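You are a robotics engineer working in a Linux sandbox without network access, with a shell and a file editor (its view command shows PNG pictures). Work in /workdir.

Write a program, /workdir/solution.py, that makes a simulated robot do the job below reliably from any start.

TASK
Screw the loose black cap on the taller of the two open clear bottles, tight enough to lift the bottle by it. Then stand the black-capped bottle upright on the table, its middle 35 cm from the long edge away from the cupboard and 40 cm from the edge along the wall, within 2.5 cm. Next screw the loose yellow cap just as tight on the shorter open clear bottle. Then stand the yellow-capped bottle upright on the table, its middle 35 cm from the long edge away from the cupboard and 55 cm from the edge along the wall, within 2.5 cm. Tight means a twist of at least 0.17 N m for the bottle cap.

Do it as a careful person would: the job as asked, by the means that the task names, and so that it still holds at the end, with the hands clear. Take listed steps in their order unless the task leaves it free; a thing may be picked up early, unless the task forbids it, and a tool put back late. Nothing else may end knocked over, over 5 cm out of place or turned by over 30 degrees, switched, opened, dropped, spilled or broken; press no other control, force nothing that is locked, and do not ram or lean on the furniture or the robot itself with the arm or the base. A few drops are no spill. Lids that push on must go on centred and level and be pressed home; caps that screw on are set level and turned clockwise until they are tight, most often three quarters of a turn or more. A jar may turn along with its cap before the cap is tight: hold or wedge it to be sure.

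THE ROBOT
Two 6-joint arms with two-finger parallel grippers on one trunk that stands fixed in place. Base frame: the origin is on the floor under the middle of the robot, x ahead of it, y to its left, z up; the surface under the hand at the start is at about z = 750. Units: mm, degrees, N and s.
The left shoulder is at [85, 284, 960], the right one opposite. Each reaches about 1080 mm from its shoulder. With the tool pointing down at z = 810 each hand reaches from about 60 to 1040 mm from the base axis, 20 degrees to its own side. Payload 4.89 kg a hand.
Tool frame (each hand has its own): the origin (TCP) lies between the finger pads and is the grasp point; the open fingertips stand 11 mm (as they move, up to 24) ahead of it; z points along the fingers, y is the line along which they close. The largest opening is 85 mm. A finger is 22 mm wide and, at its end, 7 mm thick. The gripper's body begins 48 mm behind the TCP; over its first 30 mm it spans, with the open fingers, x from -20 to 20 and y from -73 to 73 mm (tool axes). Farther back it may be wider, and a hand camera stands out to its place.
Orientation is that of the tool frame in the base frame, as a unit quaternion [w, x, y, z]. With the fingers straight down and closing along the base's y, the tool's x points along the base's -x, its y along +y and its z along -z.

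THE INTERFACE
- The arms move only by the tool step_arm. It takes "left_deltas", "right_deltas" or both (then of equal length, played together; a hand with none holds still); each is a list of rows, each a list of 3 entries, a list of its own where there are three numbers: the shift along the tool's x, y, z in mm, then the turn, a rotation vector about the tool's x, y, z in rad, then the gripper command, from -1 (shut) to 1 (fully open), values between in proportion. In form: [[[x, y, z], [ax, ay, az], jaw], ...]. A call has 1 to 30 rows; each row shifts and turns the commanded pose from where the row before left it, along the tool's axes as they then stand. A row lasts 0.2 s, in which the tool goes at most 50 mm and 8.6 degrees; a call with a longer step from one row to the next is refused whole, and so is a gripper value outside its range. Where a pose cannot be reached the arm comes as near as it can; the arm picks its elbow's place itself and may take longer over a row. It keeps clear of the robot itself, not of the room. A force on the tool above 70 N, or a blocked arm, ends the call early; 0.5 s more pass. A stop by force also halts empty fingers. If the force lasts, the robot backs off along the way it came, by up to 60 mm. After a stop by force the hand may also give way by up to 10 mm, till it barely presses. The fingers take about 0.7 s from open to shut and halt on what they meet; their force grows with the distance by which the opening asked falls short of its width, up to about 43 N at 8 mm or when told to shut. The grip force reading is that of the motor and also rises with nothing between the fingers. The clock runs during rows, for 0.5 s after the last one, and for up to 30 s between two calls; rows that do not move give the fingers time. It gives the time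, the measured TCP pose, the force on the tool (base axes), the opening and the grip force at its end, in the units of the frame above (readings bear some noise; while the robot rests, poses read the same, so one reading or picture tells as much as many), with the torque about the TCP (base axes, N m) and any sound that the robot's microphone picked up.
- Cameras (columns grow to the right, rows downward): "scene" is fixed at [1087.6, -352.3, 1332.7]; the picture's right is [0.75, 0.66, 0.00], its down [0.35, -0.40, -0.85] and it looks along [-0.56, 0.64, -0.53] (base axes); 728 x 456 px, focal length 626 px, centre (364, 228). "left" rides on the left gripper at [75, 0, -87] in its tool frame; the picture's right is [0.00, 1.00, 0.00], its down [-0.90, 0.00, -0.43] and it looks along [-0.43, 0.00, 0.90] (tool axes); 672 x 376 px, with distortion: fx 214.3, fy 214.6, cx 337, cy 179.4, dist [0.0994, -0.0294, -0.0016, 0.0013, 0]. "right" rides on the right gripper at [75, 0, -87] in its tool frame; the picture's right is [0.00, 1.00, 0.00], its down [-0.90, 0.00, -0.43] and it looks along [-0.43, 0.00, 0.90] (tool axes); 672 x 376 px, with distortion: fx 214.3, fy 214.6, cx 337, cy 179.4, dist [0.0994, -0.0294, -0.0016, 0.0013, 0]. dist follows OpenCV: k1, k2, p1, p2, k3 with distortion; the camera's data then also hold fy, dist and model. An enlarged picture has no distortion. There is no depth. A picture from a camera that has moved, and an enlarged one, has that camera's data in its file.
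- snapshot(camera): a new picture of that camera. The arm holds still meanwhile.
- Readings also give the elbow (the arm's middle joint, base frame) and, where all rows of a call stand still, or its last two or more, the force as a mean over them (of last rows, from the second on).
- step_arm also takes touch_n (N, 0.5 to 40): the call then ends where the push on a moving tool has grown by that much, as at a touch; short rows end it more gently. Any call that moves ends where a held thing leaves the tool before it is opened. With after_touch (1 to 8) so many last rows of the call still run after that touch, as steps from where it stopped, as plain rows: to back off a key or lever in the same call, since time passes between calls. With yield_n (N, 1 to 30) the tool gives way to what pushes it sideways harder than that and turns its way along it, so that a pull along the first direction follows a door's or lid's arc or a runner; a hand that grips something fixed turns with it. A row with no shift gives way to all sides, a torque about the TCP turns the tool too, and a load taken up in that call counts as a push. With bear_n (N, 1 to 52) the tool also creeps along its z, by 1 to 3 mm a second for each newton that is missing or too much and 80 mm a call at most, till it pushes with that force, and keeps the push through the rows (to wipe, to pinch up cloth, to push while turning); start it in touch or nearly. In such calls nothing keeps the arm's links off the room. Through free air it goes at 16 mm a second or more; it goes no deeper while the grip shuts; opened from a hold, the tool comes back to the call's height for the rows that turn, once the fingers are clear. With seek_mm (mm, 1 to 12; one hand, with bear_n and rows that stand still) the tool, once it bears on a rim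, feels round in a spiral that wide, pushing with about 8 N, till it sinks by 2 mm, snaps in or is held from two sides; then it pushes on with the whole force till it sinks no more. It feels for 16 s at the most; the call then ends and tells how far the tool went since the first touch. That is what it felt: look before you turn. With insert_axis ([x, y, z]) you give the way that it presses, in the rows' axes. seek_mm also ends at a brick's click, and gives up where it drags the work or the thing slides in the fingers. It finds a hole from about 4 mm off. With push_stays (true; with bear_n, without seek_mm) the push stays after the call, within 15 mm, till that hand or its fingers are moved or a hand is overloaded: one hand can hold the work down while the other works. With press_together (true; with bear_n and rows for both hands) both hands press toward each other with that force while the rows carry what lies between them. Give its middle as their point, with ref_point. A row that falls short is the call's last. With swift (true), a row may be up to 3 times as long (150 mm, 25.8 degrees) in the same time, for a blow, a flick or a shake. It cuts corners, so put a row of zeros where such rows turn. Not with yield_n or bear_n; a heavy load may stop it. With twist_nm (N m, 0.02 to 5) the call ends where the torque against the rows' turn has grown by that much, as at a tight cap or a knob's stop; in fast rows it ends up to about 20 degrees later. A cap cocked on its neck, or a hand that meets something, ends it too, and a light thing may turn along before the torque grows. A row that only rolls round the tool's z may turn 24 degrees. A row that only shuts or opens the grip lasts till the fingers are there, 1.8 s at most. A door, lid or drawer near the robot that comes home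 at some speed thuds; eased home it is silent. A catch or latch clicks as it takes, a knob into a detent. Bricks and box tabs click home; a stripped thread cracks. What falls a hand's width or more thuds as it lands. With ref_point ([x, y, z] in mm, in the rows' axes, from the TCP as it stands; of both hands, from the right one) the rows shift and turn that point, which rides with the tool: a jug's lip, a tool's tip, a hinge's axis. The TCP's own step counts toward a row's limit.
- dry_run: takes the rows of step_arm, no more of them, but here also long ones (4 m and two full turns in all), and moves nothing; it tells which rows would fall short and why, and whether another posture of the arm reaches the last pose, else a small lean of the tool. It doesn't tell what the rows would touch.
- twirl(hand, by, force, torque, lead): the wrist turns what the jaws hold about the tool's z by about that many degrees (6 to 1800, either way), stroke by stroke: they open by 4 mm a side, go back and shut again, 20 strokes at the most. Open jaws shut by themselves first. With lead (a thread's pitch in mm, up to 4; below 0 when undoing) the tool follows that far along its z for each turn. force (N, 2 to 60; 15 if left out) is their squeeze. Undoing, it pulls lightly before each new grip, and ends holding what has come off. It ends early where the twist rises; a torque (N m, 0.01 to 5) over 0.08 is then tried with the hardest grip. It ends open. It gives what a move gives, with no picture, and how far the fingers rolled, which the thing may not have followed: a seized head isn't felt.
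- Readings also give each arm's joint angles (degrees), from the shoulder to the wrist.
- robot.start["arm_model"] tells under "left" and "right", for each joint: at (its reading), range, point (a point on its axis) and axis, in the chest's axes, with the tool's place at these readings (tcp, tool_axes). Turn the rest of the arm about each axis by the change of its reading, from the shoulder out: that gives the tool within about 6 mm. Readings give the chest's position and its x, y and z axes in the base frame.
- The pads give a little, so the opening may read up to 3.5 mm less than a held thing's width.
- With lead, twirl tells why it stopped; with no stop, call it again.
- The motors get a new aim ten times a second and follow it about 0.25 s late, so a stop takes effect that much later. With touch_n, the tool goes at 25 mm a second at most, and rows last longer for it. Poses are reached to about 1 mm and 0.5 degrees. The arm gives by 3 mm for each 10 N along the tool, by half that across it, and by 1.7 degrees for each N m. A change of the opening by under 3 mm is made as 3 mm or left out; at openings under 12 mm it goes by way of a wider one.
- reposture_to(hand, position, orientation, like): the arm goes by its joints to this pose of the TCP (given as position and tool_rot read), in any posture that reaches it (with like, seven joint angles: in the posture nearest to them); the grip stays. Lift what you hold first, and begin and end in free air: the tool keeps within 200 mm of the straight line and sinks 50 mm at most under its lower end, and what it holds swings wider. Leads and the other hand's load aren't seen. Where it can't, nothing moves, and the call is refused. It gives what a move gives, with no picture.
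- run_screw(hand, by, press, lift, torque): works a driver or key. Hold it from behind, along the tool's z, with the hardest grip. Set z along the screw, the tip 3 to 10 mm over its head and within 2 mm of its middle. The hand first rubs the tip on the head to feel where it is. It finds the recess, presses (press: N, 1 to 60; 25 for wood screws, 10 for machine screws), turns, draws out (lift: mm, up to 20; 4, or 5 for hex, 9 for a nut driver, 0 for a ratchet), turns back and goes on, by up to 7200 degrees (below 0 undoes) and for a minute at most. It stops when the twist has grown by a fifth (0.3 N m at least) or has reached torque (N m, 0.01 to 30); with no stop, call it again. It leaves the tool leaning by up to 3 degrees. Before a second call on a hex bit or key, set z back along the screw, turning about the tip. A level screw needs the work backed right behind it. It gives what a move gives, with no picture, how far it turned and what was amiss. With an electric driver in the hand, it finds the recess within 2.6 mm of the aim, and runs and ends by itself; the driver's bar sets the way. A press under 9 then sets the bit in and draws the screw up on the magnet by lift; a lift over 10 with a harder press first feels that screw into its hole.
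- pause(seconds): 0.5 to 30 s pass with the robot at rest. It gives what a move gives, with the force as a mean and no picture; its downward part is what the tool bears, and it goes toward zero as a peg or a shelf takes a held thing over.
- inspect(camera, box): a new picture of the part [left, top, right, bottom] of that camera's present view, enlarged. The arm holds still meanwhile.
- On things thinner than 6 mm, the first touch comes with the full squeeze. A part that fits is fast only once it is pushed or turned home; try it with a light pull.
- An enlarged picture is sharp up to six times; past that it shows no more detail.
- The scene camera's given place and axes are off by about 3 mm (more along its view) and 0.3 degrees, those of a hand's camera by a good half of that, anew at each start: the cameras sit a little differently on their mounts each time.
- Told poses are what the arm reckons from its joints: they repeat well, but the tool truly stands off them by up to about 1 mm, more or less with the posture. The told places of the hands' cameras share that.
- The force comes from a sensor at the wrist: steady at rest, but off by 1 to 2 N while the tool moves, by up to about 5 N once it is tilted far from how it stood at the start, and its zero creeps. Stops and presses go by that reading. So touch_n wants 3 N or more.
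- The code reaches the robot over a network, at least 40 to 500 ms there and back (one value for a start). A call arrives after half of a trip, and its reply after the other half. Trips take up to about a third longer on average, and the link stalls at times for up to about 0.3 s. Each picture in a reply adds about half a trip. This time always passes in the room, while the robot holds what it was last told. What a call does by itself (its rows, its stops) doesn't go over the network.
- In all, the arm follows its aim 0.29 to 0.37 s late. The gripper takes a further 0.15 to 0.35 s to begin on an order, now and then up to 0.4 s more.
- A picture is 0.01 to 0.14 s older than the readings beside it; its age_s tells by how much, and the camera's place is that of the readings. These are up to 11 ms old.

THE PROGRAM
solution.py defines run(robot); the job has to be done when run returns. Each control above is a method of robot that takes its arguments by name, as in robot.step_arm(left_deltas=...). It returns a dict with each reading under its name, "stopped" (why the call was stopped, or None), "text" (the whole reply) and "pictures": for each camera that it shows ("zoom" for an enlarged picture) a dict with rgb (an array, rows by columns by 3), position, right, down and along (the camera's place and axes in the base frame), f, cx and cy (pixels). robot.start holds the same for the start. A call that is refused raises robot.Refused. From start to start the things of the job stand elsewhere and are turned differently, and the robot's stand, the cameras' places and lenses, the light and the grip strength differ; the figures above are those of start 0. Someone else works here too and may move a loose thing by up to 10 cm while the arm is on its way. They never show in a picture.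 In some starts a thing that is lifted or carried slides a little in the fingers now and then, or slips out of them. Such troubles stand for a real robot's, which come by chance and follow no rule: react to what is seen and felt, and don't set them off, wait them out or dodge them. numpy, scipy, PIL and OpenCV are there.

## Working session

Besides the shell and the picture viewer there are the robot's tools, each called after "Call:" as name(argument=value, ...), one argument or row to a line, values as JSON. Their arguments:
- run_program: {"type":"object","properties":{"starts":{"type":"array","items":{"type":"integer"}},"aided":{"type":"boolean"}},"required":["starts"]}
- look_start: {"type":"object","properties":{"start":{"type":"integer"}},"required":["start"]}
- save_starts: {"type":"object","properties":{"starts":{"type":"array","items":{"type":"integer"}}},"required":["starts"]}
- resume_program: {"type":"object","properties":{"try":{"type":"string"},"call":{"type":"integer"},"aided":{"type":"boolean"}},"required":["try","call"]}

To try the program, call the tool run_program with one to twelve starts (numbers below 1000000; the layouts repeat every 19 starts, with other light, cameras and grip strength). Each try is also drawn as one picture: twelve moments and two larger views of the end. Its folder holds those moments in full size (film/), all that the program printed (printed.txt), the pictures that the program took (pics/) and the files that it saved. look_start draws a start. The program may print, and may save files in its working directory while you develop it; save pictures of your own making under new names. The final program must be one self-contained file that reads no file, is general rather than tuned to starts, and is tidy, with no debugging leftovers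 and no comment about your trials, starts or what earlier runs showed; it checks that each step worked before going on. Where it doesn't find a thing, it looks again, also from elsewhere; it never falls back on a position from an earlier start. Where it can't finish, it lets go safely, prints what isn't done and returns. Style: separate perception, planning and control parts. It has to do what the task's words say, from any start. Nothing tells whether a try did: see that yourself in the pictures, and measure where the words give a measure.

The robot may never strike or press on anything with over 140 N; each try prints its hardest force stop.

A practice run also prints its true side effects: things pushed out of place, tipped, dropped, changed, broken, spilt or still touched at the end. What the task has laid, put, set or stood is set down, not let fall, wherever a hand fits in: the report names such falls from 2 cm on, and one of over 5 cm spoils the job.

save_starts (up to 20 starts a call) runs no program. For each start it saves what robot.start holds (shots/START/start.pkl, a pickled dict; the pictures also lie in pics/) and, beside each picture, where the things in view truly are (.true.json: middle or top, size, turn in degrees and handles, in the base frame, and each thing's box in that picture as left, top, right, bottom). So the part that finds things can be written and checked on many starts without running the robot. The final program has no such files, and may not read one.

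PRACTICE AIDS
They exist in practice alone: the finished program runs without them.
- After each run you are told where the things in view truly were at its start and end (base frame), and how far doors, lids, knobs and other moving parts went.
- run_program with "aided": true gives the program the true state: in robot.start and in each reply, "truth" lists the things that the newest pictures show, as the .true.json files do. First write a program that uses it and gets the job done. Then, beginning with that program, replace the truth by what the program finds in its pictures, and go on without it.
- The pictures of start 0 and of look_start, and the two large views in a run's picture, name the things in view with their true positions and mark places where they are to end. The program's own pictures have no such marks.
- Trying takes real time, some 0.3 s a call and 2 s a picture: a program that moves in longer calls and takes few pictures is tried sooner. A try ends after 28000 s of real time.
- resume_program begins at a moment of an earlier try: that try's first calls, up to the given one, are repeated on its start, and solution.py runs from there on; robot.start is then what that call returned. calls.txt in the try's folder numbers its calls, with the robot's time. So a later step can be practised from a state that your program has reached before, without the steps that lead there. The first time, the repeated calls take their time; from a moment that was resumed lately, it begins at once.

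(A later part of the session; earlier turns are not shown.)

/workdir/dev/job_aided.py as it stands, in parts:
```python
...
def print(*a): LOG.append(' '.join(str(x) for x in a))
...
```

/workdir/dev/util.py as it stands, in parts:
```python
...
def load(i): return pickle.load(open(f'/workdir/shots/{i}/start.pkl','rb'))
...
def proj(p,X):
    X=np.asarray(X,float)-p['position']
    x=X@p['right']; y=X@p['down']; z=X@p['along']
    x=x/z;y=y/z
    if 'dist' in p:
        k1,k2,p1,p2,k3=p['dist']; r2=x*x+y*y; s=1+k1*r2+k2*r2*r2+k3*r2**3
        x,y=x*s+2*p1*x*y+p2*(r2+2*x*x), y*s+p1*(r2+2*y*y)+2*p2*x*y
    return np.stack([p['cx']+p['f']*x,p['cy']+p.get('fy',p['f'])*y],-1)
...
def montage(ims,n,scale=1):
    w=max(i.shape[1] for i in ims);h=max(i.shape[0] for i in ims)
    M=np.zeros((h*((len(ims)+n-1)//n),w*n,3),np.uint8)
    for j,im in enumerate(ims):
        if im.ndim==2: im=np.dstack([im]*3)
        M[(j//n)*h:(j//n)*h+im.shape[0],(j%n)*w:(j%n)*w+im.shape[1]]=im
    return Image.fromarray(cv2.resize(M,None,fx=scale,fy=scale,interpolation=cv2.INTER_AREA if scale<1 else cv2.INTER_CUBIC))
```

Call:
run_program(
  starts=[0,3,4,5,7,8,10,13],
  aided=true,
)

```text
start 0: the program ran to its end; ended at 488 s after 281 calls; force stops 0; side effects: none; picture: runs/007_start0/film.png
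truly, at the start (base frame, mm): large travel bottle middle [853.0, 219.0, 803.0], turned 122.0 degrees; table top top [1000.0, 25.0, 750.0], turned 0.0 degrees; small travel bottle middle [712.0, 3.0, 785.0], turned -39.0 degrees; bottle cap middle [650.0, 280.0, 758.0], turned 0.0 degrees; bottle cap middle [650.0, 110.0, 758.0], turned 0.0 degrees
truly, at the end (base frame, mm): large travel bottle middle [880.0, 251.0, 803.0], turned 121.0 degrees; table top top [1000.0, 25.0, 750.0], turned 0.0 degrees; small travel bottle middle [880.0, 101.0, 785.0], turned -39.0 degrees; bottle cap middle [880.0, 101.0, 816.0], turned 113.0 degrees; bottle cap middle [880.0, 251.0, 851.0], turned 90.0 degrees; jar lid middle [890.0, -150.0, 779.0], turned 0.0 degrees; dosing cup middle [1095.0, -30.0, 774.0], turned -70.0 degrees; travel jar middle [890.0, -150.0, 766.0], turned 0.0 degrees; sponge middle [1020.0, -150.0, 766.0]; bottle cap middle [900.0, -280.0, 831.0], turned -85.0 degrees; medium travel bottle middle [900.0, -280.0, 793.0], turned -85.0 degrees; bottle cap middle [990.0, -285.0, 831.0], turned -95.0 degrees; medium travel bottle middle [990.0, -285.0, 793.0], turned -95.0 degrees; white spray button middle [999.0, 496.0, 859.0], slid to -0.0 (shut 0.0, open 5.0); spray top middle [999.0, 496.0, 803.0], turned -25.0 degrees; slim spray bottle middle [999.0, 496.0, 795.0], turned -25.0 degrees
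truly, parts that move: kitchen scale tare button slides from 0 (shut) to 2 (open) mm: -0 at the start, -0 to -0 on the way, -0 at the end; white spray button slides from 0 (shut) to 5 (open) mm: -0 at the start, -0 to -0 on the way, -0 at the end; blue spray button slides from 0 (shut) to 5 (open) mm: -0 at the start, -0 to -0 on the way, -0 at the end; soap pump slides from 0 (shut) to 11 (open) mm: -0 at the start, -0 to -0 on the way, -0 at the end
[]

start 3: the program ran to its end; ended at 434 s after 285 calls; force stops 0; side effects: none; picture: runs/007_start3/film.png
truly, at the start (base frame, mm): large travel bottle middle [701.0, 175.0, 803.0], turned 23.0 degrees; table top top [1000.0, -25.0, 750.0], turned 0.0 degrees; small travel bottle middle [829.0, -73.0, 785.0], turned 151.0 degrees; bottle cap middle [650.0, 230.0, 758.0], turned 0.0 degrees; jar lid middle [890.0, -200.0, 779.0], turned 0.0 degrees; bottle cap middle [650.0, 60.0, 758.0], turned 0.0 degrees; bottle cap middle [900.0, -330.0, 831.0], turned -85.0 degrees; travel jar middle [890.0, -200.0, 766.0], turned 0.0 degrees; medium travel bottle middle [900.0, -330.0, 793.0], turned -85.0 degrees; bottle cap middle [990.0, -335.0, 831.0], turned -95.0 degrees
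truly, at the end (base frame, mm): large travel bottle middle [881.0, 201.0, 803.0], turned 23.0 degrees; table top top [1000.0, -25.0, 750.0], turned 0.0 degrees; small travel bottle middle [881.0, 49.0, 785.0], turned 149.0 degrees; bottle cap middle [881.0, 49.0, 816.0], turned 104.0 degrees; bottle cap middle [881.0, 201.0, 851.0], turned 131.0 degrees; jar lid middle [890.0, -200.0, 779.0], turned 0.0 degrees; dosing cup middle [1095.0, -80.0, 774.0], turned -70.0 degrees; travel jar middle [890.0, -200.0, 766.0], turned 0.0 degrees; sponge middle [1020.0, -200.0, 766.0]; bottle cap middle [900.0, -330.0, 831.0], turned -85.0 degrees; medium travel bottle middle [900.0, -330.0, 793.0], turned -85.0 degrees; bottle cap middle [990.0, -335.0, 831.0], turned -95.0 degrees; medium travel bottle middle [990.0, -335.0, 793.0], turned -95.0 degrees; white spray button middle [999.0, 446.0, 859.0], slid to -0.0 (shut 0.0, open 5.0); spray hood middle [999.0, 446.0, 856.0], turned -25.0 degrees; spray top middle [999.0, 446.0, 803.0], turned -25.0 degrees
truly, parts that move: white spray button slides from 0 (shut) to 5 (open) mm: -0 at the start, -0 to -0 on the way, -0 at the end; blue spray button slides from 0 (shut) to 5 (open) mm: -0 at the start, -0 to -0 on the way, -0 at the end; soap pump slides from 0 (shut) to 11 (open) mm: -0 at the start, -0 to -0 on the way, -0 at the end; pump swivel turns from 0 (shut) to 360 (open) degrees: 0 at the start, 0 to 0 on the way, 0 at the end
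[]

start 4: the program crashed; ended at 231 s after 157 calls; force stops 0; side effects: none; picture: runs/007_start4/film.png
truly, at the start (base frame, mm): large travel bottle middle [883.0, 234.0, 803.0], turned 157.0 degrees; table top top [1050.0, 25.0, 750.0], turned 0.0 degrees; small travel bottle middle [877.0, 51.0, 785.0], turned -147.0 degrees; bottle cap middle [700.0, 280.0, 758.0], turned 0.0 degrees; bottle cap middle [700.0, 110.0, 758.0], turned 0.0 degrees
truly, at the end (base frame, mm): large travel bottle middle [929.0, 250.0, 803.0], turned 157.0 degrees; table top top [1050.0, 25.0, 750.0], turned 0.0 degrees; small travel bottle middle [877.0, 51.0, 785.0], turned -147.0 degrees; bottle cap middle [929.0, 250.0, 851.0], turned 114.0 degrees; white spray button middle [1049.0, 496.0, 859.0], slid to -0.0 (shut 0.0, open 5.0); spray hood middle [1049.0, 496.0, 856.0], turned -25.0 degrees; spray top middle [1049.0, 496.0, 803.0], turned -25.0 degrees; blue spray button middle [1111.0, 486.0, 874.0], slid to -0.0 (shut 0.0, open 5.0); slim spray bottle middle [1049.0, 496.0, 795.0], turned -25.0 degrees; spray top middle [1111.0, 486.0, 811.0], turned 20.0 degrees; bottle cap middle [700.0, 110.0, 758.0], turned 0.0 degrees; tall spray bottle middle [1111.0, 486.0, 803.0], turned 20.0 degrees; pump swivel middle [1208.0, 501.0, 893.0], turned to 0.0 degrees (shut 0.0, open 360.0); soap pump middle [1212.0, 501.0, 913.0], slid to -0.0 (shut 0.0, open 11.0); pump collar middle [1208.0, 501.0, 825.0], turned -3.0 degrees; dosing cup middle [1145.0, -30.0, 774.0], turned -70.0 degrees
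truly, parts that move: white spray button slides from 0 (shut) to 5 (open) mm: -0 at the start, -0 to -0 on the way, -0 at the end; blue spray button slides from 0 (shut) to 5 (open) mm: -0 at the start, -0 to -0 on the way, -0 at the end; pump swivel turns from 0 (shut) to 360 (open) degrees: 0 at the start, 0 to 0 on the way, 0 at the end; soap pump slides from 0 (shut) to 11 (open) mm: -0 at the start, -0 to -0 on the way, -0 at the end
[]
Traceback (most recent call last):
  File "solution.py", line 554, in run
    J.capit(k); J.carry(k,J.table.place(ITEMS[k].place))
    ~~~~~~~^^^
  File "solution.py", line 507, in capit
    s.carry(k,s.P.work_spot(item,s.bot[k],s.cap[k],s.room(k),s.table)); H=s.P.hold(item,s.bot[k],s.cap[k],s.room(k))
    ~~~~~~~^^^^^^^^^^^^^^^^^^^^^^^^^^^^^^^^^^^^^^^^^^^^^^^^^^^^^^^^^^^
  File "solution.py", line 492, in carry
    grip,path=s.P.carry(item,s.bot[k],to,s.room(k,cap=True),s.table); L.set_opening(grip.opening)
              ~~~~~~~~~^^^^^^^^^^^^^^^^^^^^^^^^^^^^^^^^^^^^^^^^^^^^^
  File "solution.py", line 270, in carry
    ends = [np.r_[origin[:2], 0.0], np.r_[target[:2], 0.0]]
                                          ~~~~~~^^^^
TypeError: 'NoneType' object is not subscriptable

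start 5: the program ran to its end; ended at 427 s after 272 calls; force stops 0; side effects: none; picture: runs/007_start5/film.png
truly, at the start (base frame, mm): large travel bottle middle [704.0, 171.0, 803.0], turned -61.0 degrees; table top top [950.0, -25.0, 750.0], turned 0.0 degrees; small travel bottle middle [773.0, -33.0, 785.0], turned -23.0 degrees; bottle cap middle [600.0, 60.0, 758.0], turned 0.0 degrees; jar lid middle [840.0, -200.0, 779.0], turned 0.0 degrees; bottle cap middle [600.0, 230.0, 758.0], turned 0.0 degrees; white spray button middle [949.0, 446.0, 859.0], slid to -0.0 (shut 0.0, open 5.0); spray hood middle [949.0, 446.0, 856.0], turned -25.0 degrees; travel jar middle [840.0, -200.0, 766.0], turned 0.0 degrees; bottle cap middle [850.0, -330.0, 831.0], turned -85.0 degrees; spray top middle [949.0, 446.0, 803.0], turned -25.0 degrees; medium travel bottle middle [850.0, -330.0, 793.0], turned -85.0 degrees; slim spray bottle middle [949.0, 446.0, 795.0], turned -25.0 degrees; blue spray button middle [1011.0, 436.0, 874.0], slid to -0.0 (shut 0.0, open 5.0); spray top middle [1011.0, 436.0, 811.0], turned 20.0 degrees; bottle cap middle [940.0, -335.0, 831.0], turned -95.0 degrees
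truly, at the end (base frame, mm): large travel bottle middle [830.0, 199.0, 803.0], turned -62.0 degrees; table top top [950.0, -25.0, 750.0], turned 0.0 degrees; small travel bottle middle [831.0, 50.0, 785.0], turned -24.0 degrees; bottle cap middle [831.0, 50.0, 816.0], turned 106.0 degrees; bottle cap middle [830.0, 199.0, 851.0], turned 127.0 degrees; jar lid middle [840.0, -200.0, 779.0], turned 0.0 degrees; dosing cup middle [1045.0, -80.0, 774.0], turned -70.0 degrees; travel jar middle [840.0, -200.0, 766.0], turned 0.0 degrees; sponge middle [970.0, -200.0, 766.0]; bottle cap middle [850.0, -330.0, 831.0], turned -85.0 degrees; medium travel bottle middle [850.0, -330.0, 793.0], turned -85.0 degrees; bottle cap middle [940.0, -335.0, 831.0], turned -95.0 degrees; medium travel bottle middle [940.0, -335.0, 793.0], turned -95.0 degrees; white spray button middle [949.0, 446.0, 859.0], slid to -0.0 (shut 0.0, open 5.0); spray top middle [949.0, 446.0, 803.0], turned -25.0 degrees; slim spray bottle middle [949.0, 446.0, 795.0], turned -25.0 degrees
truly, parts that move: white spray button slides from 0 (shut) to 5 (open) mm: -0 at the start, -0 to -0 on the way, -0 at the end; blue spray button slides from 0 (shut) to 5 (open) mm: -0 at the start, -0 to -0 on the way, -0 at the end; kitchen scale tare button slides from 0 (shut) to 2 (open) mm: -0 at the start, -0 to -0 on the way, -0 at the end; pump swivel turns from 0 (shut) to 360 (open) degrees: 0 at the start, 0 to 0 on the way, 0 at the end
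[]

start 7: the program ran to its end; ended at 381 s after 277 calls; force stops 0; side effects: none; picture: runs/007_start7/film.png
truly, at the start (base frame, mm): large travel bottle middle [771.0, 157.0, 803.0], turned 30.0 degrees; table top top [1000.0, -25.0, 750.0], turned 0.0 degrees; small travel bottle middle [793.0, -16.0, 785.0], turned -172.0 degrees; bottle cap middle [650.0, 230.0, 758.0], turned 0.0 degrees; bottle cap middle [650.0, 60.0, 758.0], turned 0.0 degrees; jar lid middle [890.0, -200.0, 779.0], turned 0.0 degrees; bottle cap middle [900.0, -330.0, 831.0], turned -85.0 degrees; travel jar middle [890.0, -200.0, 766.0], turned 0.0 degrees; white spray button middle [999.0, 446.0, 859.0], slid to -0.0 (shut 0.0, open 5.0); spray hood middle [999.0, 446.0, 856.0], turned -25.0 degrees; medium travel bottle middle [900.0, -330.0, 793.0], turned -85.0 degrees; spray top middle [999.0, 446.0, 803.0], turned -25.0 degrees; slim spray bottle middle [999.0, 446.0, 795.0], turned -25.0 degrees; blue spray button middle [1061.0, 436.0, 874.0], slid to -0.0 (shut 0.0, open 5.0); bottle cap middle [990.0, -335.0, 831.0], turned -95.0 degrees; spray top middle [1061.0, 436.0, 811.0], turned 20.0 degrees
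truly, at the end (base frame, mm): large travel bottle middle [881.0, 200.0, 803.0], turned 29.0 degrees; table top top [1000.0, -25.0, 750.0], turned 0.0 degrees; small travel bottle middle [880.0, 50.0, 785.0], turned -172.0 degrees; bottle cap middle [880.0, 50.0, 816.0], turned 108.0 degrees; bottle cap middle [881.0, 200.0, 851.0], turned 130.0 degrees; jar lid middle [890.0, -200.0, 779.0], turned 0.0 degrees; dosing cup middle [1095.0, -80.0, 774.0], turned -70.0 degrees; travel jar middle [890.0, -200.0, 766.0], turned 0.0 degrees; sponge middle [1020.0, -200.0, 766.0]; bottle cap middle [900.0, -330.0, 831.0], turned -85.0 degrees; medium travel bottle middle [900.0, -330.0, 793.0], turned -85.0 degrees; bottle cap middle [990.0, -335.0, 831.0], turned -95.0 degrees; medium travel bottle middle [990.0, -335.0, 793.0], turned -95.0 degrees; slim spray bottle middle [999.0, 446.0, 795.0], turned -25.0 degrees; tall spray bottle middle [1061.0, 436.0, 803.0], turned 20.0 degrees
truly, parts that move: white spray button slides from 0 (shut) to 5 (open) mm: -0 at the start, -0 to -0 on the way, -0 at the end; blue spray button slides from 0 (shut) to 5 (open) mm: -0 at the start, -0 to -0 on the way, -0 at the end; soap pump slides from 0 (shut) to 11 (open) mm: -0 at the start, -0 to -0 on the way, -0 at the end; pump swivel turns from 0 (shut) to 360 (open) degrees: 0 at the start, 0 to 0 on the way, 0 at the end
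[]

start 8: the program ran to its end; ended at 374 s after 278 calls; force stops 0; side effects: none; picture: runs/007_start8/film.png
truly, at the start (base frame, mm): large travel bottle middle [828.0, 160.0, 803.0], turned 55.0 degrees; table top top [1050.0, -25.0, 750.0], turned 0.0 degrees; small travel bottle middle [789.0, -89.0, 785.0], turned 7.0 degrees; bottle cap middle [700.0, 230.0, 758.0], turned 0.0 degrees; bottle cap middle [700.0, 60.0, 758.0], turned 0.0 degrees; bottle cap middle [950.0, -330.0, 831.0], turned -85.0 degrees; jar lid middle [940.0, -200.0, 779.0], turned 0.0 degrees; travel jar middle [940.0, -200.0, 766.0], turned 0.0 degrees; white spray button middle [1049.0, 446.0, 859.0], slid to -0.0 (shut 0.0, open 5.0); spray hood middle [1049.0, 446.0, 856.0], turned -25.0 degrees; medium travel bottle middle [950.0, -330.0, 793.0], turned -85.0 degrees; spray top middle [1049.0, 446.0, 803.0], turned -25.0 degrees
truly, at the end (base frame, mm): large travel bottle middle [930.0, 199.0, 803.0], turned 54.0 degrees; table top top [1050.0, -25.0, 750.0], turned 0.0 degrees; small travel bottle middle [930.0, 50.0, 785.0], turned 6.0 degrees; bottle cap middle [930.0, 50.0, 816.0], turned 105.0 degrees; bottle cap middle [930.0, 199.0, 851.0], turned 111.0 degrees; jar lid middle [940.0, -200.0, 779.0], turned 0.0 degrees; dosing cup middle [1145.0, -80.0, 774.0], turned -70.0 degrees; travel jar middle [940.0, -200.0, 766.0], turned 0.0 degrees; sponge middle [1070.0, -200.0, 766.0]; bottle cap middle [950.0, -330.0, 831.0], turned -85.0 degrees; medium travel bottle middle [950.0, -330.0, 793.0], turned -85.0 degrees; bottle cap middle [1040.0, -335.0, 831.0], turned -95.0 degrees; white spray button middle [1049.0, 446.0, 859.0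], slid to -0.0 (shut 0.0, open 5.0); spray hood middle [1049.0, 446.0, 856.0], turned -25.0 degrees; spray top middle [1049.0, 446.0, 803.0], turned -25.0 degrees; medium travel bottle middle [1040.0, -335.0, 793.0], turned -95.0 degrees
truly, parts that move: white spray button slides from 0 (shut) to 5 (open) mm: -0 at the start, -0 to -0 on the way, -0 at the end; blue spray button slides from 0 (shut) to 5 (open) mm: -0 at the start, -0 to -0 on the way, -0 at the end; soap pump slides from 0 (shut) to 11 (open) mm: -0 at the start, -0 to -0 on the way, -0 at the end; pump swivel turns from 0 (shut) to 360 (open) degrees: 0 at the start, 0 to 0 on the way, 0 at the end
[]

start 10: the program crashed; ended at 225 s after 154 calls; force stops 0; side effects: none; picture: runs/007_start10/film.png
truly, at the start (base frame, mm): large travel bottle middle [750.0, 165.0, 803.0], turned 47.0 degrees; table top top [1000.0, -25.0, 750.0], turned 0.0 degrees; small travel bottle middle [788.0, 32.0, 785.0], turned 103.0 degrees; bottle cap middle [650.0, 230.0, 758.0], turned 0.0 degrees; bottle cap middle [650.0, 60.0, 758.0], turned 0.0 degrees; white spray button middle [999.0, 446.0, 859.0], slid to -0.0 (shut 0.0, open 5.0); spray hood middle [999.0, 446.0, 856.0], turned -25.0 degrees; spray top middle [999.0, 446.0, 803.0], turned -25.0 degrees; slim spray bottle middle [999.0, 446.0, 795.0], turned -25.0 degrees; blue spray button middle [1061.0, 436.0, 874.0], slid to -0.0 (shut 0.0, open 5.0); spray top middle [1061.0, 436.0, 811.0], turned 20.0 degrees; jar lid middle [890.0, -200.0, 779.0], turned 0.0 degrees
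truly, at the end (base frame, mm): large travel bottle middle [881.0, 199.0, 803.0], turned 47.0 degrees; table top top [1000.0, -25.0, 750.0], turned 0.0 degrees; small travel bottle middle [799.0, 37.0, 785.0], turned 82.0 degrees; bottle cap middle [881.0, 199.0, 851.0], turned 97.0 degrees; white spray button middle [999.0, 446.0, 859.0], slid to -0.0 (shut 0.0, open 5.0); spray hood middle [999.0, 446.0, 856.0], turned -25.0 degrees; spray top middle [999.0, 446.0, 803.0], turned -25.0 degrees; blue spray button middle [1061.0, 436.0, 874.0], slid to -0.0 (shut 0.0, open 5.0); slim spray bottle middle [999.0, 446.0, 795.0], turned -25.0 degrees; spray top middle [1061.0, 436.0, 811.0], turned 20.0 degrees; bottle cap middle [650.0, 60.0, 758.0], turned 0.0 degrees; tall spray bottle middle [1061.0, 436.0, 803.0], turned 20.0 degrees; pump swivel middle [1158.0, 451.0, 893.0], turned to 0.0 degrees (shut 0.0, open 360.0); pump collar middle [1158.0, 451.0, 825.0], turned -3.0 degrees; dosing cup middle [1095.0, -80.0, 774.0], turned -70.0 degrees; bottle cap middle [900.0, -330.0, 831.0], turned -85.0 degrees
truly, parts that move: white spray button slides from 0 (shut) to 5 (open) mm: -0 at the start, -0 to -0 on the way, -0 at the end; blue spray button slides from 0 (shut) to 5 (open) mm: -0 at the start, -0 to -0 on the way, -0 at the end; pump swivel turns from 0 (shut) to 360 (open) degrees: 0 at the start, 0 to 0 on the way, 0 at the end; soap pump slides from 0 (shut) to 11 (open) mm: -0 at the start, -0 to -0 on the way, -0 at the end
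[]
Traceback (most recent call last):
  File "solution.py", line 554, in run
    J.capit(k); J.carry(k,J.table.place(ITEMS[k].place))
    ~~~~~~~^^^
  File "solution.py", line 507, in capit
    s.carry(k,s.P.work_spot(item,s.bot[k],s.cap[k],s.room(k),s.table)); H=s.P.hold(item,s.bot[k],s.cap[k],s.room(k))
    ~~~~~~~^^^^^^^^^^^^^^^^^^^^^^^^^^^^^^^^^^^^^^^^^^^^^^^^^^^^^^^^^^^
  File "solution.py", line 492, in carry
    grip,path=s.P.carry(item,s.bot[k],to,s.room(k,cap=True),s.table); L.set_opening(grip.opening)
              ~~~~~~~~~^^^^^^^^^^^^^^^^^^^^^^^^^^^^^^^^^^^^^^^^^^^^^
  File "solution.py", line 270, in carry
    ends = [np.r_[origin[:2], 0.0], np.r_[target[:2], 0.0]]
                                          ~~~~~~^^^^
TypeError: 'NoneType' object is not subscriptable

start 13: the program crashed; ended at 201 s after 157 calls; force stops 0; side effects: none; picture: runs/007_start13/film.png
truly, at the start (base frame, mm): large travel bottle middle [802.0, 95.0, 803.0], turned 162.0 degrees; small travel bottle middle [734.0, -80.0, 785.0], turned 2.0 degrees; bottle cap middle [900.0, -330.0, 831.0], turned -85.0 degrees; jar lid middle [890.0, -200.0, 779.0], turned 0.0 degrees; medium travel bottle middle [900.0, -330.0, 793.0], turned -85.0 degrees; bottle cap middle [650.0, 230.0, 758.0], turned 0.0 degrees; travel jar middle [890.0, -200.0, 766.0], turned 0.0 degrees; bottle cap middle [990.0, -335.0, 831.0], turned -95.0 degrees; bottle cap middle [650.0, 60.0, 758.0], turned 0.0 degrees; medium travel bottle middle [990.0, -335.0, 793.0], turned -95.0 degrees; white spray button middle [999.0, 446.0, 859.0], slid to -0.0 (shut 0.0, open 5.0); spray hood middle [999.0, 446.0, 856.0], turned -25.0 degrees; sponge middle [1020.0, -200.0, 766.0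]; kitchen scale tare button middle [854.0, -565.0, 769.0], slid to -0.0 (shut 0.0, open 2.0)
truly, at the end (base frame, mm): large travel bottle middle [881.0, 200.0, 803.0], turned 159.0 degrees; table top top [1000.0, -25.0, 750.0], turned 0.0 degrees; small travel bottle middle [734.0, -80.0, 785.0], turned 2.0 degrees; bottle cap middle [881.0, 200.0, 851.0], turned 99.0 degrees; white spray button middle [999.0, 446.0, 859.0], slid to -0.0 (shut 0.0, open 5.0); spray hood middle [999.0, 446.0, 856.0], turned -25.0 degrees; spray top middle [999.0, 446.0, 803.0], turned -25.0 degrees; blue spray button middle [1061.0, 436.0, 874.0], slid to -0.0 (shut 0.0, open 5.0); slim spray bottle middle [999.0, 446.0, 795.0], turned -25.0 degrees; spray top middle [1061.0, 436.0, 811.0], turned 20.0 degrees; bottle cap middle [650.0, 60.0, 758.0], turned 0.0 degrees; tall spray bottle middle [1061.0, 436.0, 803.0], turned 20.0 degrees; pump swivel middle [1158.0, 451.0, 893.0], turned to 0.0 degrees (shut 0.0, open 360.0); pump collar middle [1158.0, 451.0, 825.0], turned -3.0 degrees; dosing cup middle [1095.0, -80.0, 774.0], turned -70.0 degrees; soap pump bottle middle [1158.0, 451.0, 817.0], turned -3.0 degrees
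truly, parts that move: white spray button slides from 0 (shut) to 5 (open) mm: -0 at the start, -0 to -0 on the way, -0 at the end; kitchen scale tare button slides from 0 (shut) to 2 (open) mm: -0 at the start, -0 to -0 on the way, -0 at the end; blue spray button slides from 0 (shut) to 5 (open) mm: -0 at the start, -0 to -0 on the way, -0 at the end; soap pump slides from 0 (shut) to 11 (open) mm: -0 at the start, -0 to -0 on the way, -0 at the end; pump swivel turns from 0 (shut) to 360 (open) degrees: 0 at the start, 0 to 0 on the way, 0 at the end
[]
Traceback (most recent call last):
  File "solution.py", line 554, in run
    J.capit(k); J.carry(k,J.table.place(ITEMS[k].place))
    ~~~~~~~^^^
  File "solution.py", line 507, in capit
    s.carry(k,s.P.work_spot(item,s.bot[k],s.cap[k],s.room(k),s.table)); H=s.P.hold(item,s.bot[k],s.cap[k],s.room(k))
    ~~~~~~~^^^^^^^^^^^^^^^^^^^^^^^^^^^^^^^^^^^^^^^^^^^^^^^^^^^^^^^^^^^
  File "solution.py", line 492, in carry
    grip,path=s.P.carry(item,s.bot[k],to,s.room(k,cap=True),s.table); L.set_opening(grip.opening)
              ~~~~~~~~~^^^^^^^^^^^^^^^^^^^^^^^^^^^^^^^^^^^^^^^^^^^^^
  File "solution.py", line 270, in carry
    ends = [np.r_[origin[:2], 0.0], np.r_[target[:2], 0.0]]
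                                          ~~~~~~^^^^
TypeError: 'NoneType' object is not subscriptable
```

```bash
cd /workdir/runs; sed 's/array//g' 007_start10/log.txt | cut -c1-210; echo; for d in 007_start*; do echo $d; grep -E "^  !|MOVED|touched|seek" $d/log.txt | grep -v "went since" | cut -c1-200 | tr '\n' ';'; echo; grep -E "True \[.*,.*\]" $d/log.txt | cut -c1-120; done
```

```text
21 gripped t 22.5 bottle (([750., 165., 803.]), 0) cap (([650., 230., 758.]), 0) rel ([-0.7, -0.5, 65.8], 0) ([118.4, 5.8, 110.9], 0) w 18.7 85.0
24 carried t 27.9 bottle (([711., -20., 811.]), 0) cap (([650., 230., 758.]), 0) rel ([-0.2, -0.5, 66.4], 0) ([177.0, 186.2, 118.9], 0) w 18.7 85.0
  down True [ 0.5  0.  -0.2]
29 placed t 35.4 bottle (([711., -21., 803.]), 0) cap (([650., 230., 758.]), 0) rel ([-0.9, -0.1, 115.3], 0) ([176.7, 187.5, 159.8], 0) w 46.0 85.0
42 held t 53.5 bottle (([711., -21., 803.]), 0) cap (([650., 230., 758.]), 0) rel ([-0.1, 0.1, 122.2], 0) ([-239.6, 97.3, 166.5], 0) w 46.0 37.8
52 cap gripped t 66.8 bottle (([711., -21., 803.]), 0) cap (([650., 230., 758.]), 0) rel ([-125.6, -226.1, -27.4], 0) ([-0.4, -0.3, 18.4], 0) w 24.6 37.8
57 cap over t 73.2 bottle (([711., -21., 803.]), 0) cap (([650.,  60., 758.]), 0) rel ([-0.3, -1.0, 113.8], 0) ([-71.4, 71.2, 159.0], 0) w 24.6 37.8
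59 cap near t 75.6 bottle (([711., -21., 803.]), 0) cap (([650.,  60., 758.]), 0) rel ([-0.5, 0.8, 85.7], 0) ([-71.8, 73.2, 130.1], 0) w 24.6 37.8
  touch True [-0.1 -0.4 -9.7]
61 seated t 78.9 bottle (([711., -20., 803.]), 0) cap (([650.,  60., 758.]), 0) rel ([-1.5, 0.2, 69.5], 0) ([-71.7, 72.4, 114.3], 0) w 24.6 37.8
  stroke 80 False [0.02] [-0.1  0.4 -0.7] [-2.3  1.1  3.3]
  stroke 160 False [0.02] [ 0.2  0.6 -1.3] [-3.6  2.   4.8]
  stroke 240 False [0.06] [-0.3  1.1 -0.8] [ 0.  -0.4  2.5]
  stroke 320 False [0.01] [-0.2  0.  -0.8] [-3.5  2.6  2.4]
  stroke 362 True [-0.11, 0.19, 0.19, 0.2, 0.25, 0.27, 0.27, 0.28, 0.27, 0.36] [ 0.2 -1.  -1. ] [-1.1  0.5 -0.2]
136 released t 195.8 bottle (([711., -21., 803.]), 0) cap (([650.,  60., 758.]), 0) rel ([-29.8, -169.9, 216.9], 0) ([31.3, -88.8, 261.6], 0) w 46.0 69.8
146 gripped t 209.8 bottle (([711., -21., 803.]), 0) cap (([650.,  60., 758.]), 0) rel ([-0.3, -0.2, 66.5], 0) ([79.6, 62.1, 111.8], 0) w 24.2 69.8
149 carried t 216.3 bottle (([880., 199., 810.]), 0) cap (([650.,  60., 758.]), 0) rel ([-0.5, -0.6, 66.2], 0) ([185.4, -194.7, 118.3], 0) w 24.2 69.8
  down True [ 0.  -0.2  0.5]
154 placed t 224.1 bottle (([881., 199., 803.]), 0) cap (([650.,  60., 758.]), 0) rel ([-0.7, -0.2, 116.4], 0) ([186.5, -194.4, 160.5], 0) w 46.0 69.4

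007_start0
  seek [-0.3 -0.2 -8.5];  seek [ 0.1  0.2 -9. ];
  stroke 363 True [-0.18, 0.16, 0.21, 0.21, 0.25, 0.28, 0.3, 0.31, 0.31, 0.31, 0.62] [0.  0.3 0.2] [-0.6 -0.1  0.3]
  stroke 363 True [-0.13, 0.16, 0.17, 0.18, 0.19, 0.2, 0.21, 0.29, 0.61] [ 0.3 -0.2  0.1] [-0.7  0.1  0.4]
007_start10

  stroke 362 True [-0.11, 0.19, 0.19, 0.2, 0.25, 0.27, 0.27, 0.28, 0.27, 0.36] [ 0.2 -1.  -1. ] [-1.1  0.5 -0.2]
007_start13

  stroke 364 True [-0.12, 0.18, 0.21, 0.23, 0.24, 0.27, 0.29, 0.28, 0.28, 0.32, 0.37] [ 0.7  0.4 -2.1] [-0.5 -1.1  0.1]
007_start3

  stroke 357 True [-0.14, 0.2, 0.23, 0.26, 0.26, 0.28, 0.31, 0.34] [ 0.5  0.  -1.6] [ 0.3 -0.3 -0.2]
  stroke 364 True [-0.11, 0.17, 0.2, 0.19, 0.21, 0.23, 0.19, 0.3, 0.53] [-0.2 -0.1 -1.3] [ 0.   0.3 -0.1]
007_start4

  stroke 362 True [-0.17, 0.15, 0.2, 0.22, 0.23, 0.28, 0.29, 0.29, 0.29, 0.28, 0.55] [ 1.1  0.3 -0.3] [ 1.2 -0.6 -0.1]
007_start5
  seek [ 1.4  1.4 -9.3];
  stroke 363 True [-0.15, 0.16, 0.2, 0.26, 0.26, 0.29, 0.29, 0.29, 0.3, 0.3, 0.53] [ 0.6  0.  -2. ] [ 0.1 -0.1 -0.8]
  stroke 370 True [-0.12, 0.16, 0.16, 0.2, 0.24, 0.24, 0.21, 0.24, 0.23, 0.3, 0.28, 0.38] [ 0.1 -0.5  0. ] [-0.1 -0.1 -0
007_start7

  stroke 364 True [-0.18, 0.16, 0.2, 0.23, 0.24, 0.27, 0.29, 0.29, 0.29, 0.29, 0.42] [ 0.7  0.3 -0.1] [-0.2 -0.6  0.2]
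  stroke 362 True [-0.1, 0.17, 0.18, 0.2, 0.21, 0.23, 0.21, 0.23, 0.34] [ 0.6 -0.9 -0.9] [ 0.  -0.3  0.3]
007_start8

  stroke 362 True [-0.14, 0.18, 0.23, 0.23, 0.25, 0.27, 0.29, 0.31, 0.31, 0.31, 0.35] [ 0.7 -0.2 -0.1] [ 0.2 -0.5  0.2]
  stroke 363 True [-0.18, 0.14, 0.17, 0.17, 0.19, 0.21, 0.21, 0.2, 0.33] [ 0.4  0.  -0.1] [ 0.  -0.2 -0.1]
```

```bash
cd /workdir/dev; cat >> util.py <<'EOF'
import glob,os
def pics(run):
    meta=pickle.load(open(f'{run}/meta.pkl','rb'))
    fs=[f for f in sorted(glob.glob(f'{run}/pics/*.png'),key=lambda f:int(os.path.basename(f).split('_')[0])) if not os.path.basename(f).startswith('000_')]
    assert len(fs)==len(meta),(run,len(fs),len(meta))
    for m,f in zip(meta,fs): m['file']=f
    return meta
def pic(m): return dict(m['cam'],rgb=np.array(Image.open(m['file']).convert('RGB')))
EOF
python3 -c "
from util import *
for m in pics('../runs/007_start10'):
    print(m['n'],m['read']['time_s'],m['tag'],m['camera'],m['kind'],[(t['centre'],t['yaw']) for t in m['truth'] if t['name']=='small travel bottle'])
"; cp ../runs/007_start10/film.png a.png; grep -n "" ../runs/007_start10/calls.txt | sed -n 140,154p | tr '\n' ' '
```

```text
3 5.5 survey left left [([788.0, 32.0, 785.0], 103.0)]
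4 5.5 survey right right [([788.0, 32.0, 785.0], 103.0)]
5 5.5 survey scene scene [([788.0, 32.0, 785.0], 103.0)]
6 5.5 survey left zoom [([788.0, 32.0, 785.0], 103.0)]
7 5.5 survey left zoom [([788.0, 32.0, 785.0], 103.0)]
8 5.5 survey right zoom [([788.0, 32.0, 785.0], 103.0)]
9 5.5 survey right zoom [([788.0, 32.0, 785.0], 103.0)]
11 10.2 survey left left [([788.0, 32.0, 785.0], 103.0)]
12 10.2 survey left zoom [([788.0, 32.0, 785.0], 103.0)]
13 10.2 survey left zoom [([788.0, 32.0, 785.0], 103.0)]
16 16.6 bottle left left [([788.0, 32.0, 785.0], 103.0)]
17 16.6 bottle left zoom [([788.0, 32.0, 785.0], 103.0)]
21 22.5 gripped left zoom [([788.0, 32.0, 785.0], 103.0)]
24 27.9 carried left zoom [([788.0, 32.0, 785.0], 103.0)]
29 35.4 placed left zoom [([788.0, 32.0, 785.0], 103.0)]
35 44.9 hold right right [([788.0, 32.0, 785.0], 103.0)]
36 44.9 hold right zoom [([788.0, 32.0, 785.0], 103.0)]
41 53.5 neck left zoom [([788.0, 32.0, 785.0], 103.0)]
42 53.5 held right right [([788.0, 32.0, 785.0], 103.0)]
46 59.9 cap left left [([788.0, 32.0, 785.0], 103.0)]
47 59.9 cap left zoom [([788.0, 32.0, 785.0], 103.0)]
49 62.1 cap low left zoom [([788.0, 32.0, 785.0], 103.0)]
52 66.8 cap gripped left zoom [([788.0, 32.0, 785.0], 103.0)]
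56 73.2 cap over left zoom [([788.0, 32.0, 785.0], 103.0)]
57 73.2 fresh scene zoom [([788.0, 32.0, 785.0], 103.0)]
59 75.6 cap near right right [([788.0, 32.0, 785.0], 103.0)]
61 78.9 seated right right [([788.0, 32.0, 785.0], 103.0)]
130 188.3 capped left zoom [([788.0, 32.0, 785.0], 103.0)]
131 188.3 capped right right [([788.0, 32.0, 785.0], 103.0)]
136 195.8 released right right [([788.0, 32.0, 785.0], 103.0)]
141 203.3 bottle left left [([788.0, 32.0, 785.0], 103.0)]
142 203.3 bottle left zoom [([788.0, 32.0, 785.0], 103.0)]
146 209.8 gripped left zoom [([788.0, 32.0, 785.0], 103.0)]
149 216.3 carried left zoom [([799.0, 37.0, 785.0], 82.0)]
154 224.1 placed left zoom [([799.0, 37.0, 785.0], 82.0)]
140:140 203.3 s step_arm 141:141 203.5 s snapshot 142:142 203.9 s inspect 143:143 205.1 s step_arm 144:144 207.5 s step_arm 145:145 209.8 s step_arm 146:146 210.0 s inspect 147:147 211.5 s step_arm 148:148 216.3 s step_arm 149:149 216.6 s inspect 150:150 219.1 s step_arm 151:151 220.9 s step_arm 152:152 222.3 s step_arm 153:153 224.1 s step_arm 154:154 224.3 s inspect 
```

View /workdir/dev/a.png

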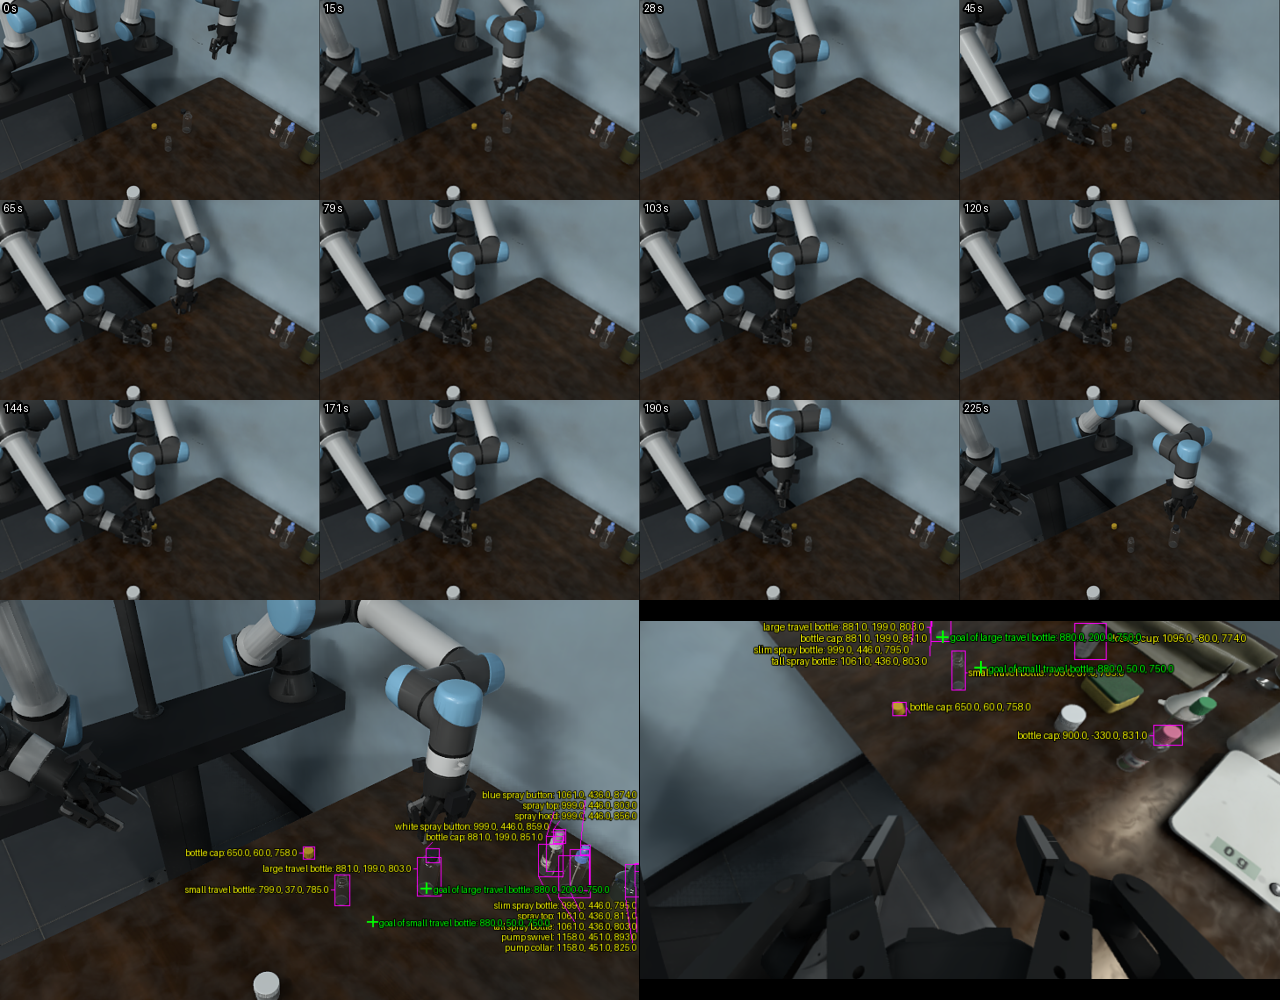

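```bash
cd /workdir/dev; python3 -c "
from util import *
runs=sorted(glob.glob('../runs/007_*'))
ims=[]
for r in [runs[0],runs[3],runs[6]]:
    M=pics(r)
    for tag,idx in [('bottle',0),('hold',0),('neck',0),('neck',-1),('cap',0),('cap over',0),('cap over',-1),('capped',0)]:
        ms=[m for m in M if m['tag']==tag and m['kind']=='zoom']
        im=pic(ms[idx])['rgb'][:,140:532]; ims.append(im)
montage(ims,8,0.62).save('a.png')
"
```

```text
(no output)
```

View /workdir/dev/a.png

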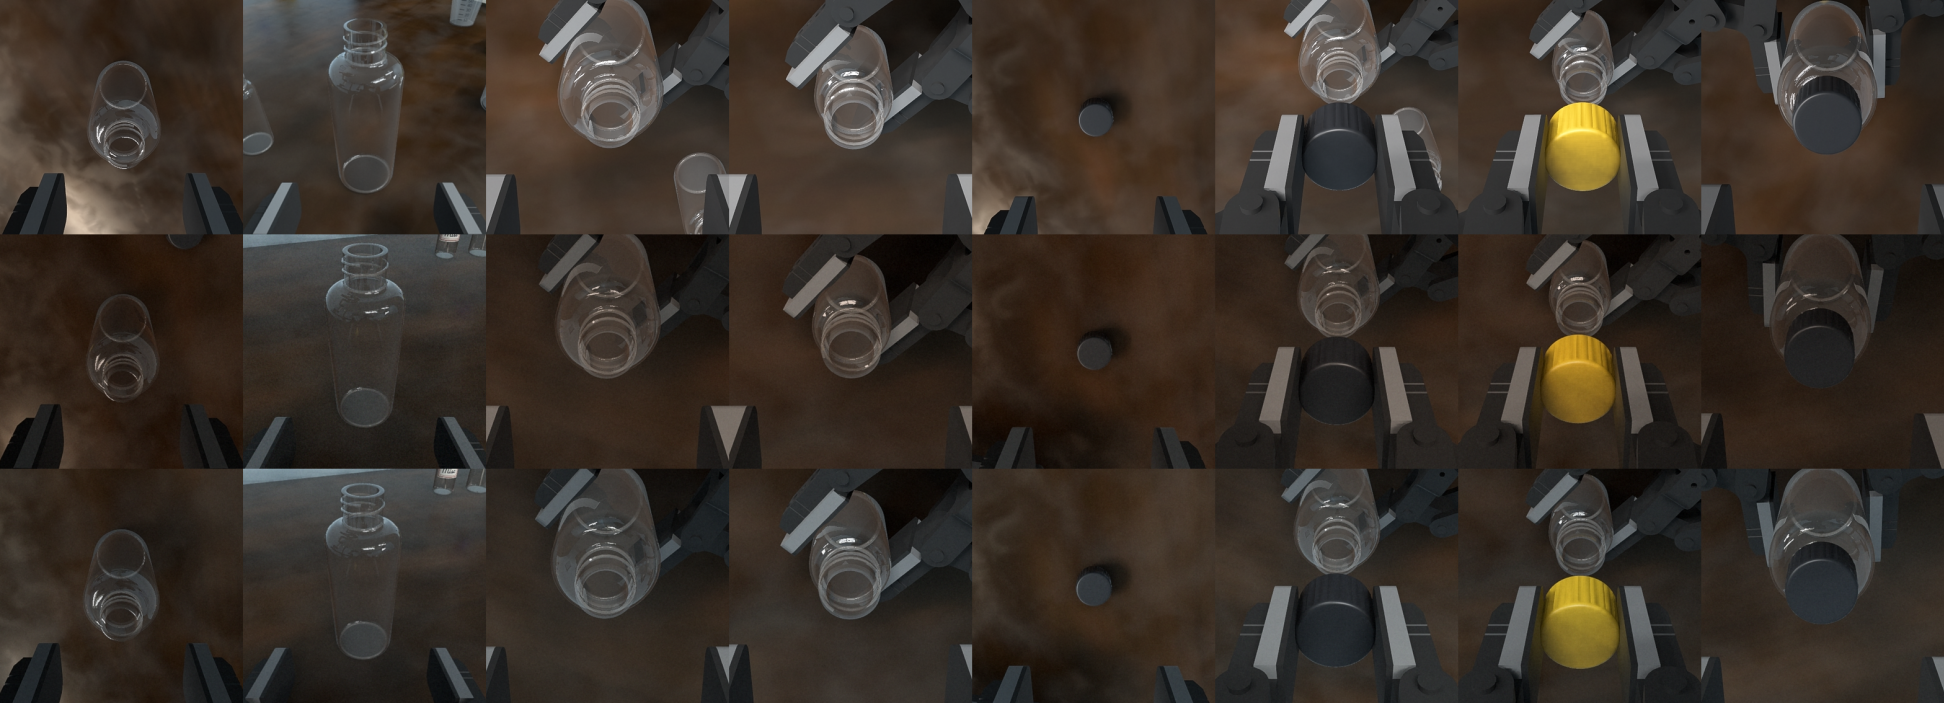

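```bash
cd /workdir/dev; python3 -c "
from util import *
runs=sorted(glob.glob('../runs/007_*'))
ims=[]
M=pics(runs[0])
for idx,name in [(0,'large travel bottle'),(-1,'small travel bottle')]:
  for tag in ['hold','released']:
    m=[m for m in M if m['tag']==tag and (m['kind']=='zoom' or tag=='released')][idx]; p=pic(m)
    c=np.array([t['centre'] for t in m['truth'] if t['name']==name][0]); c[2]=750
    d=c-p['position']; d[2]=0; d/=np.linalg.norm(d); ax=np.array([d[1],-d[0],0])
    U,V=np.meshgrid(np.arange(-30,30,.16),np.arange(116,-20,-.16))
    uv=proj(p,c+U[...,None]*ax+V[...,None]*np.array([0,0,1])).astype(np.float32)
    o=cv2.remap(p['rgb'],uv[...,0],uv[...,1],cv2.INTER_CUBIC); o=np.clip(o*1.7,0,255).astype(np.uint8)
    for u in range(-20,30,10): o[::8,int((u+30)/.16)]=(255,0,0)
    for v in range(-10,120,10):
        o[int((116-v)/.16),::8]=(255,0,0); cv2.putText(o,str(v),(0,int((116-v)/.16)),0,.4,(255,255,0))
    ims.append(o)
montage(ims,4).save('a.png')
"
```

```text
(no output)
```

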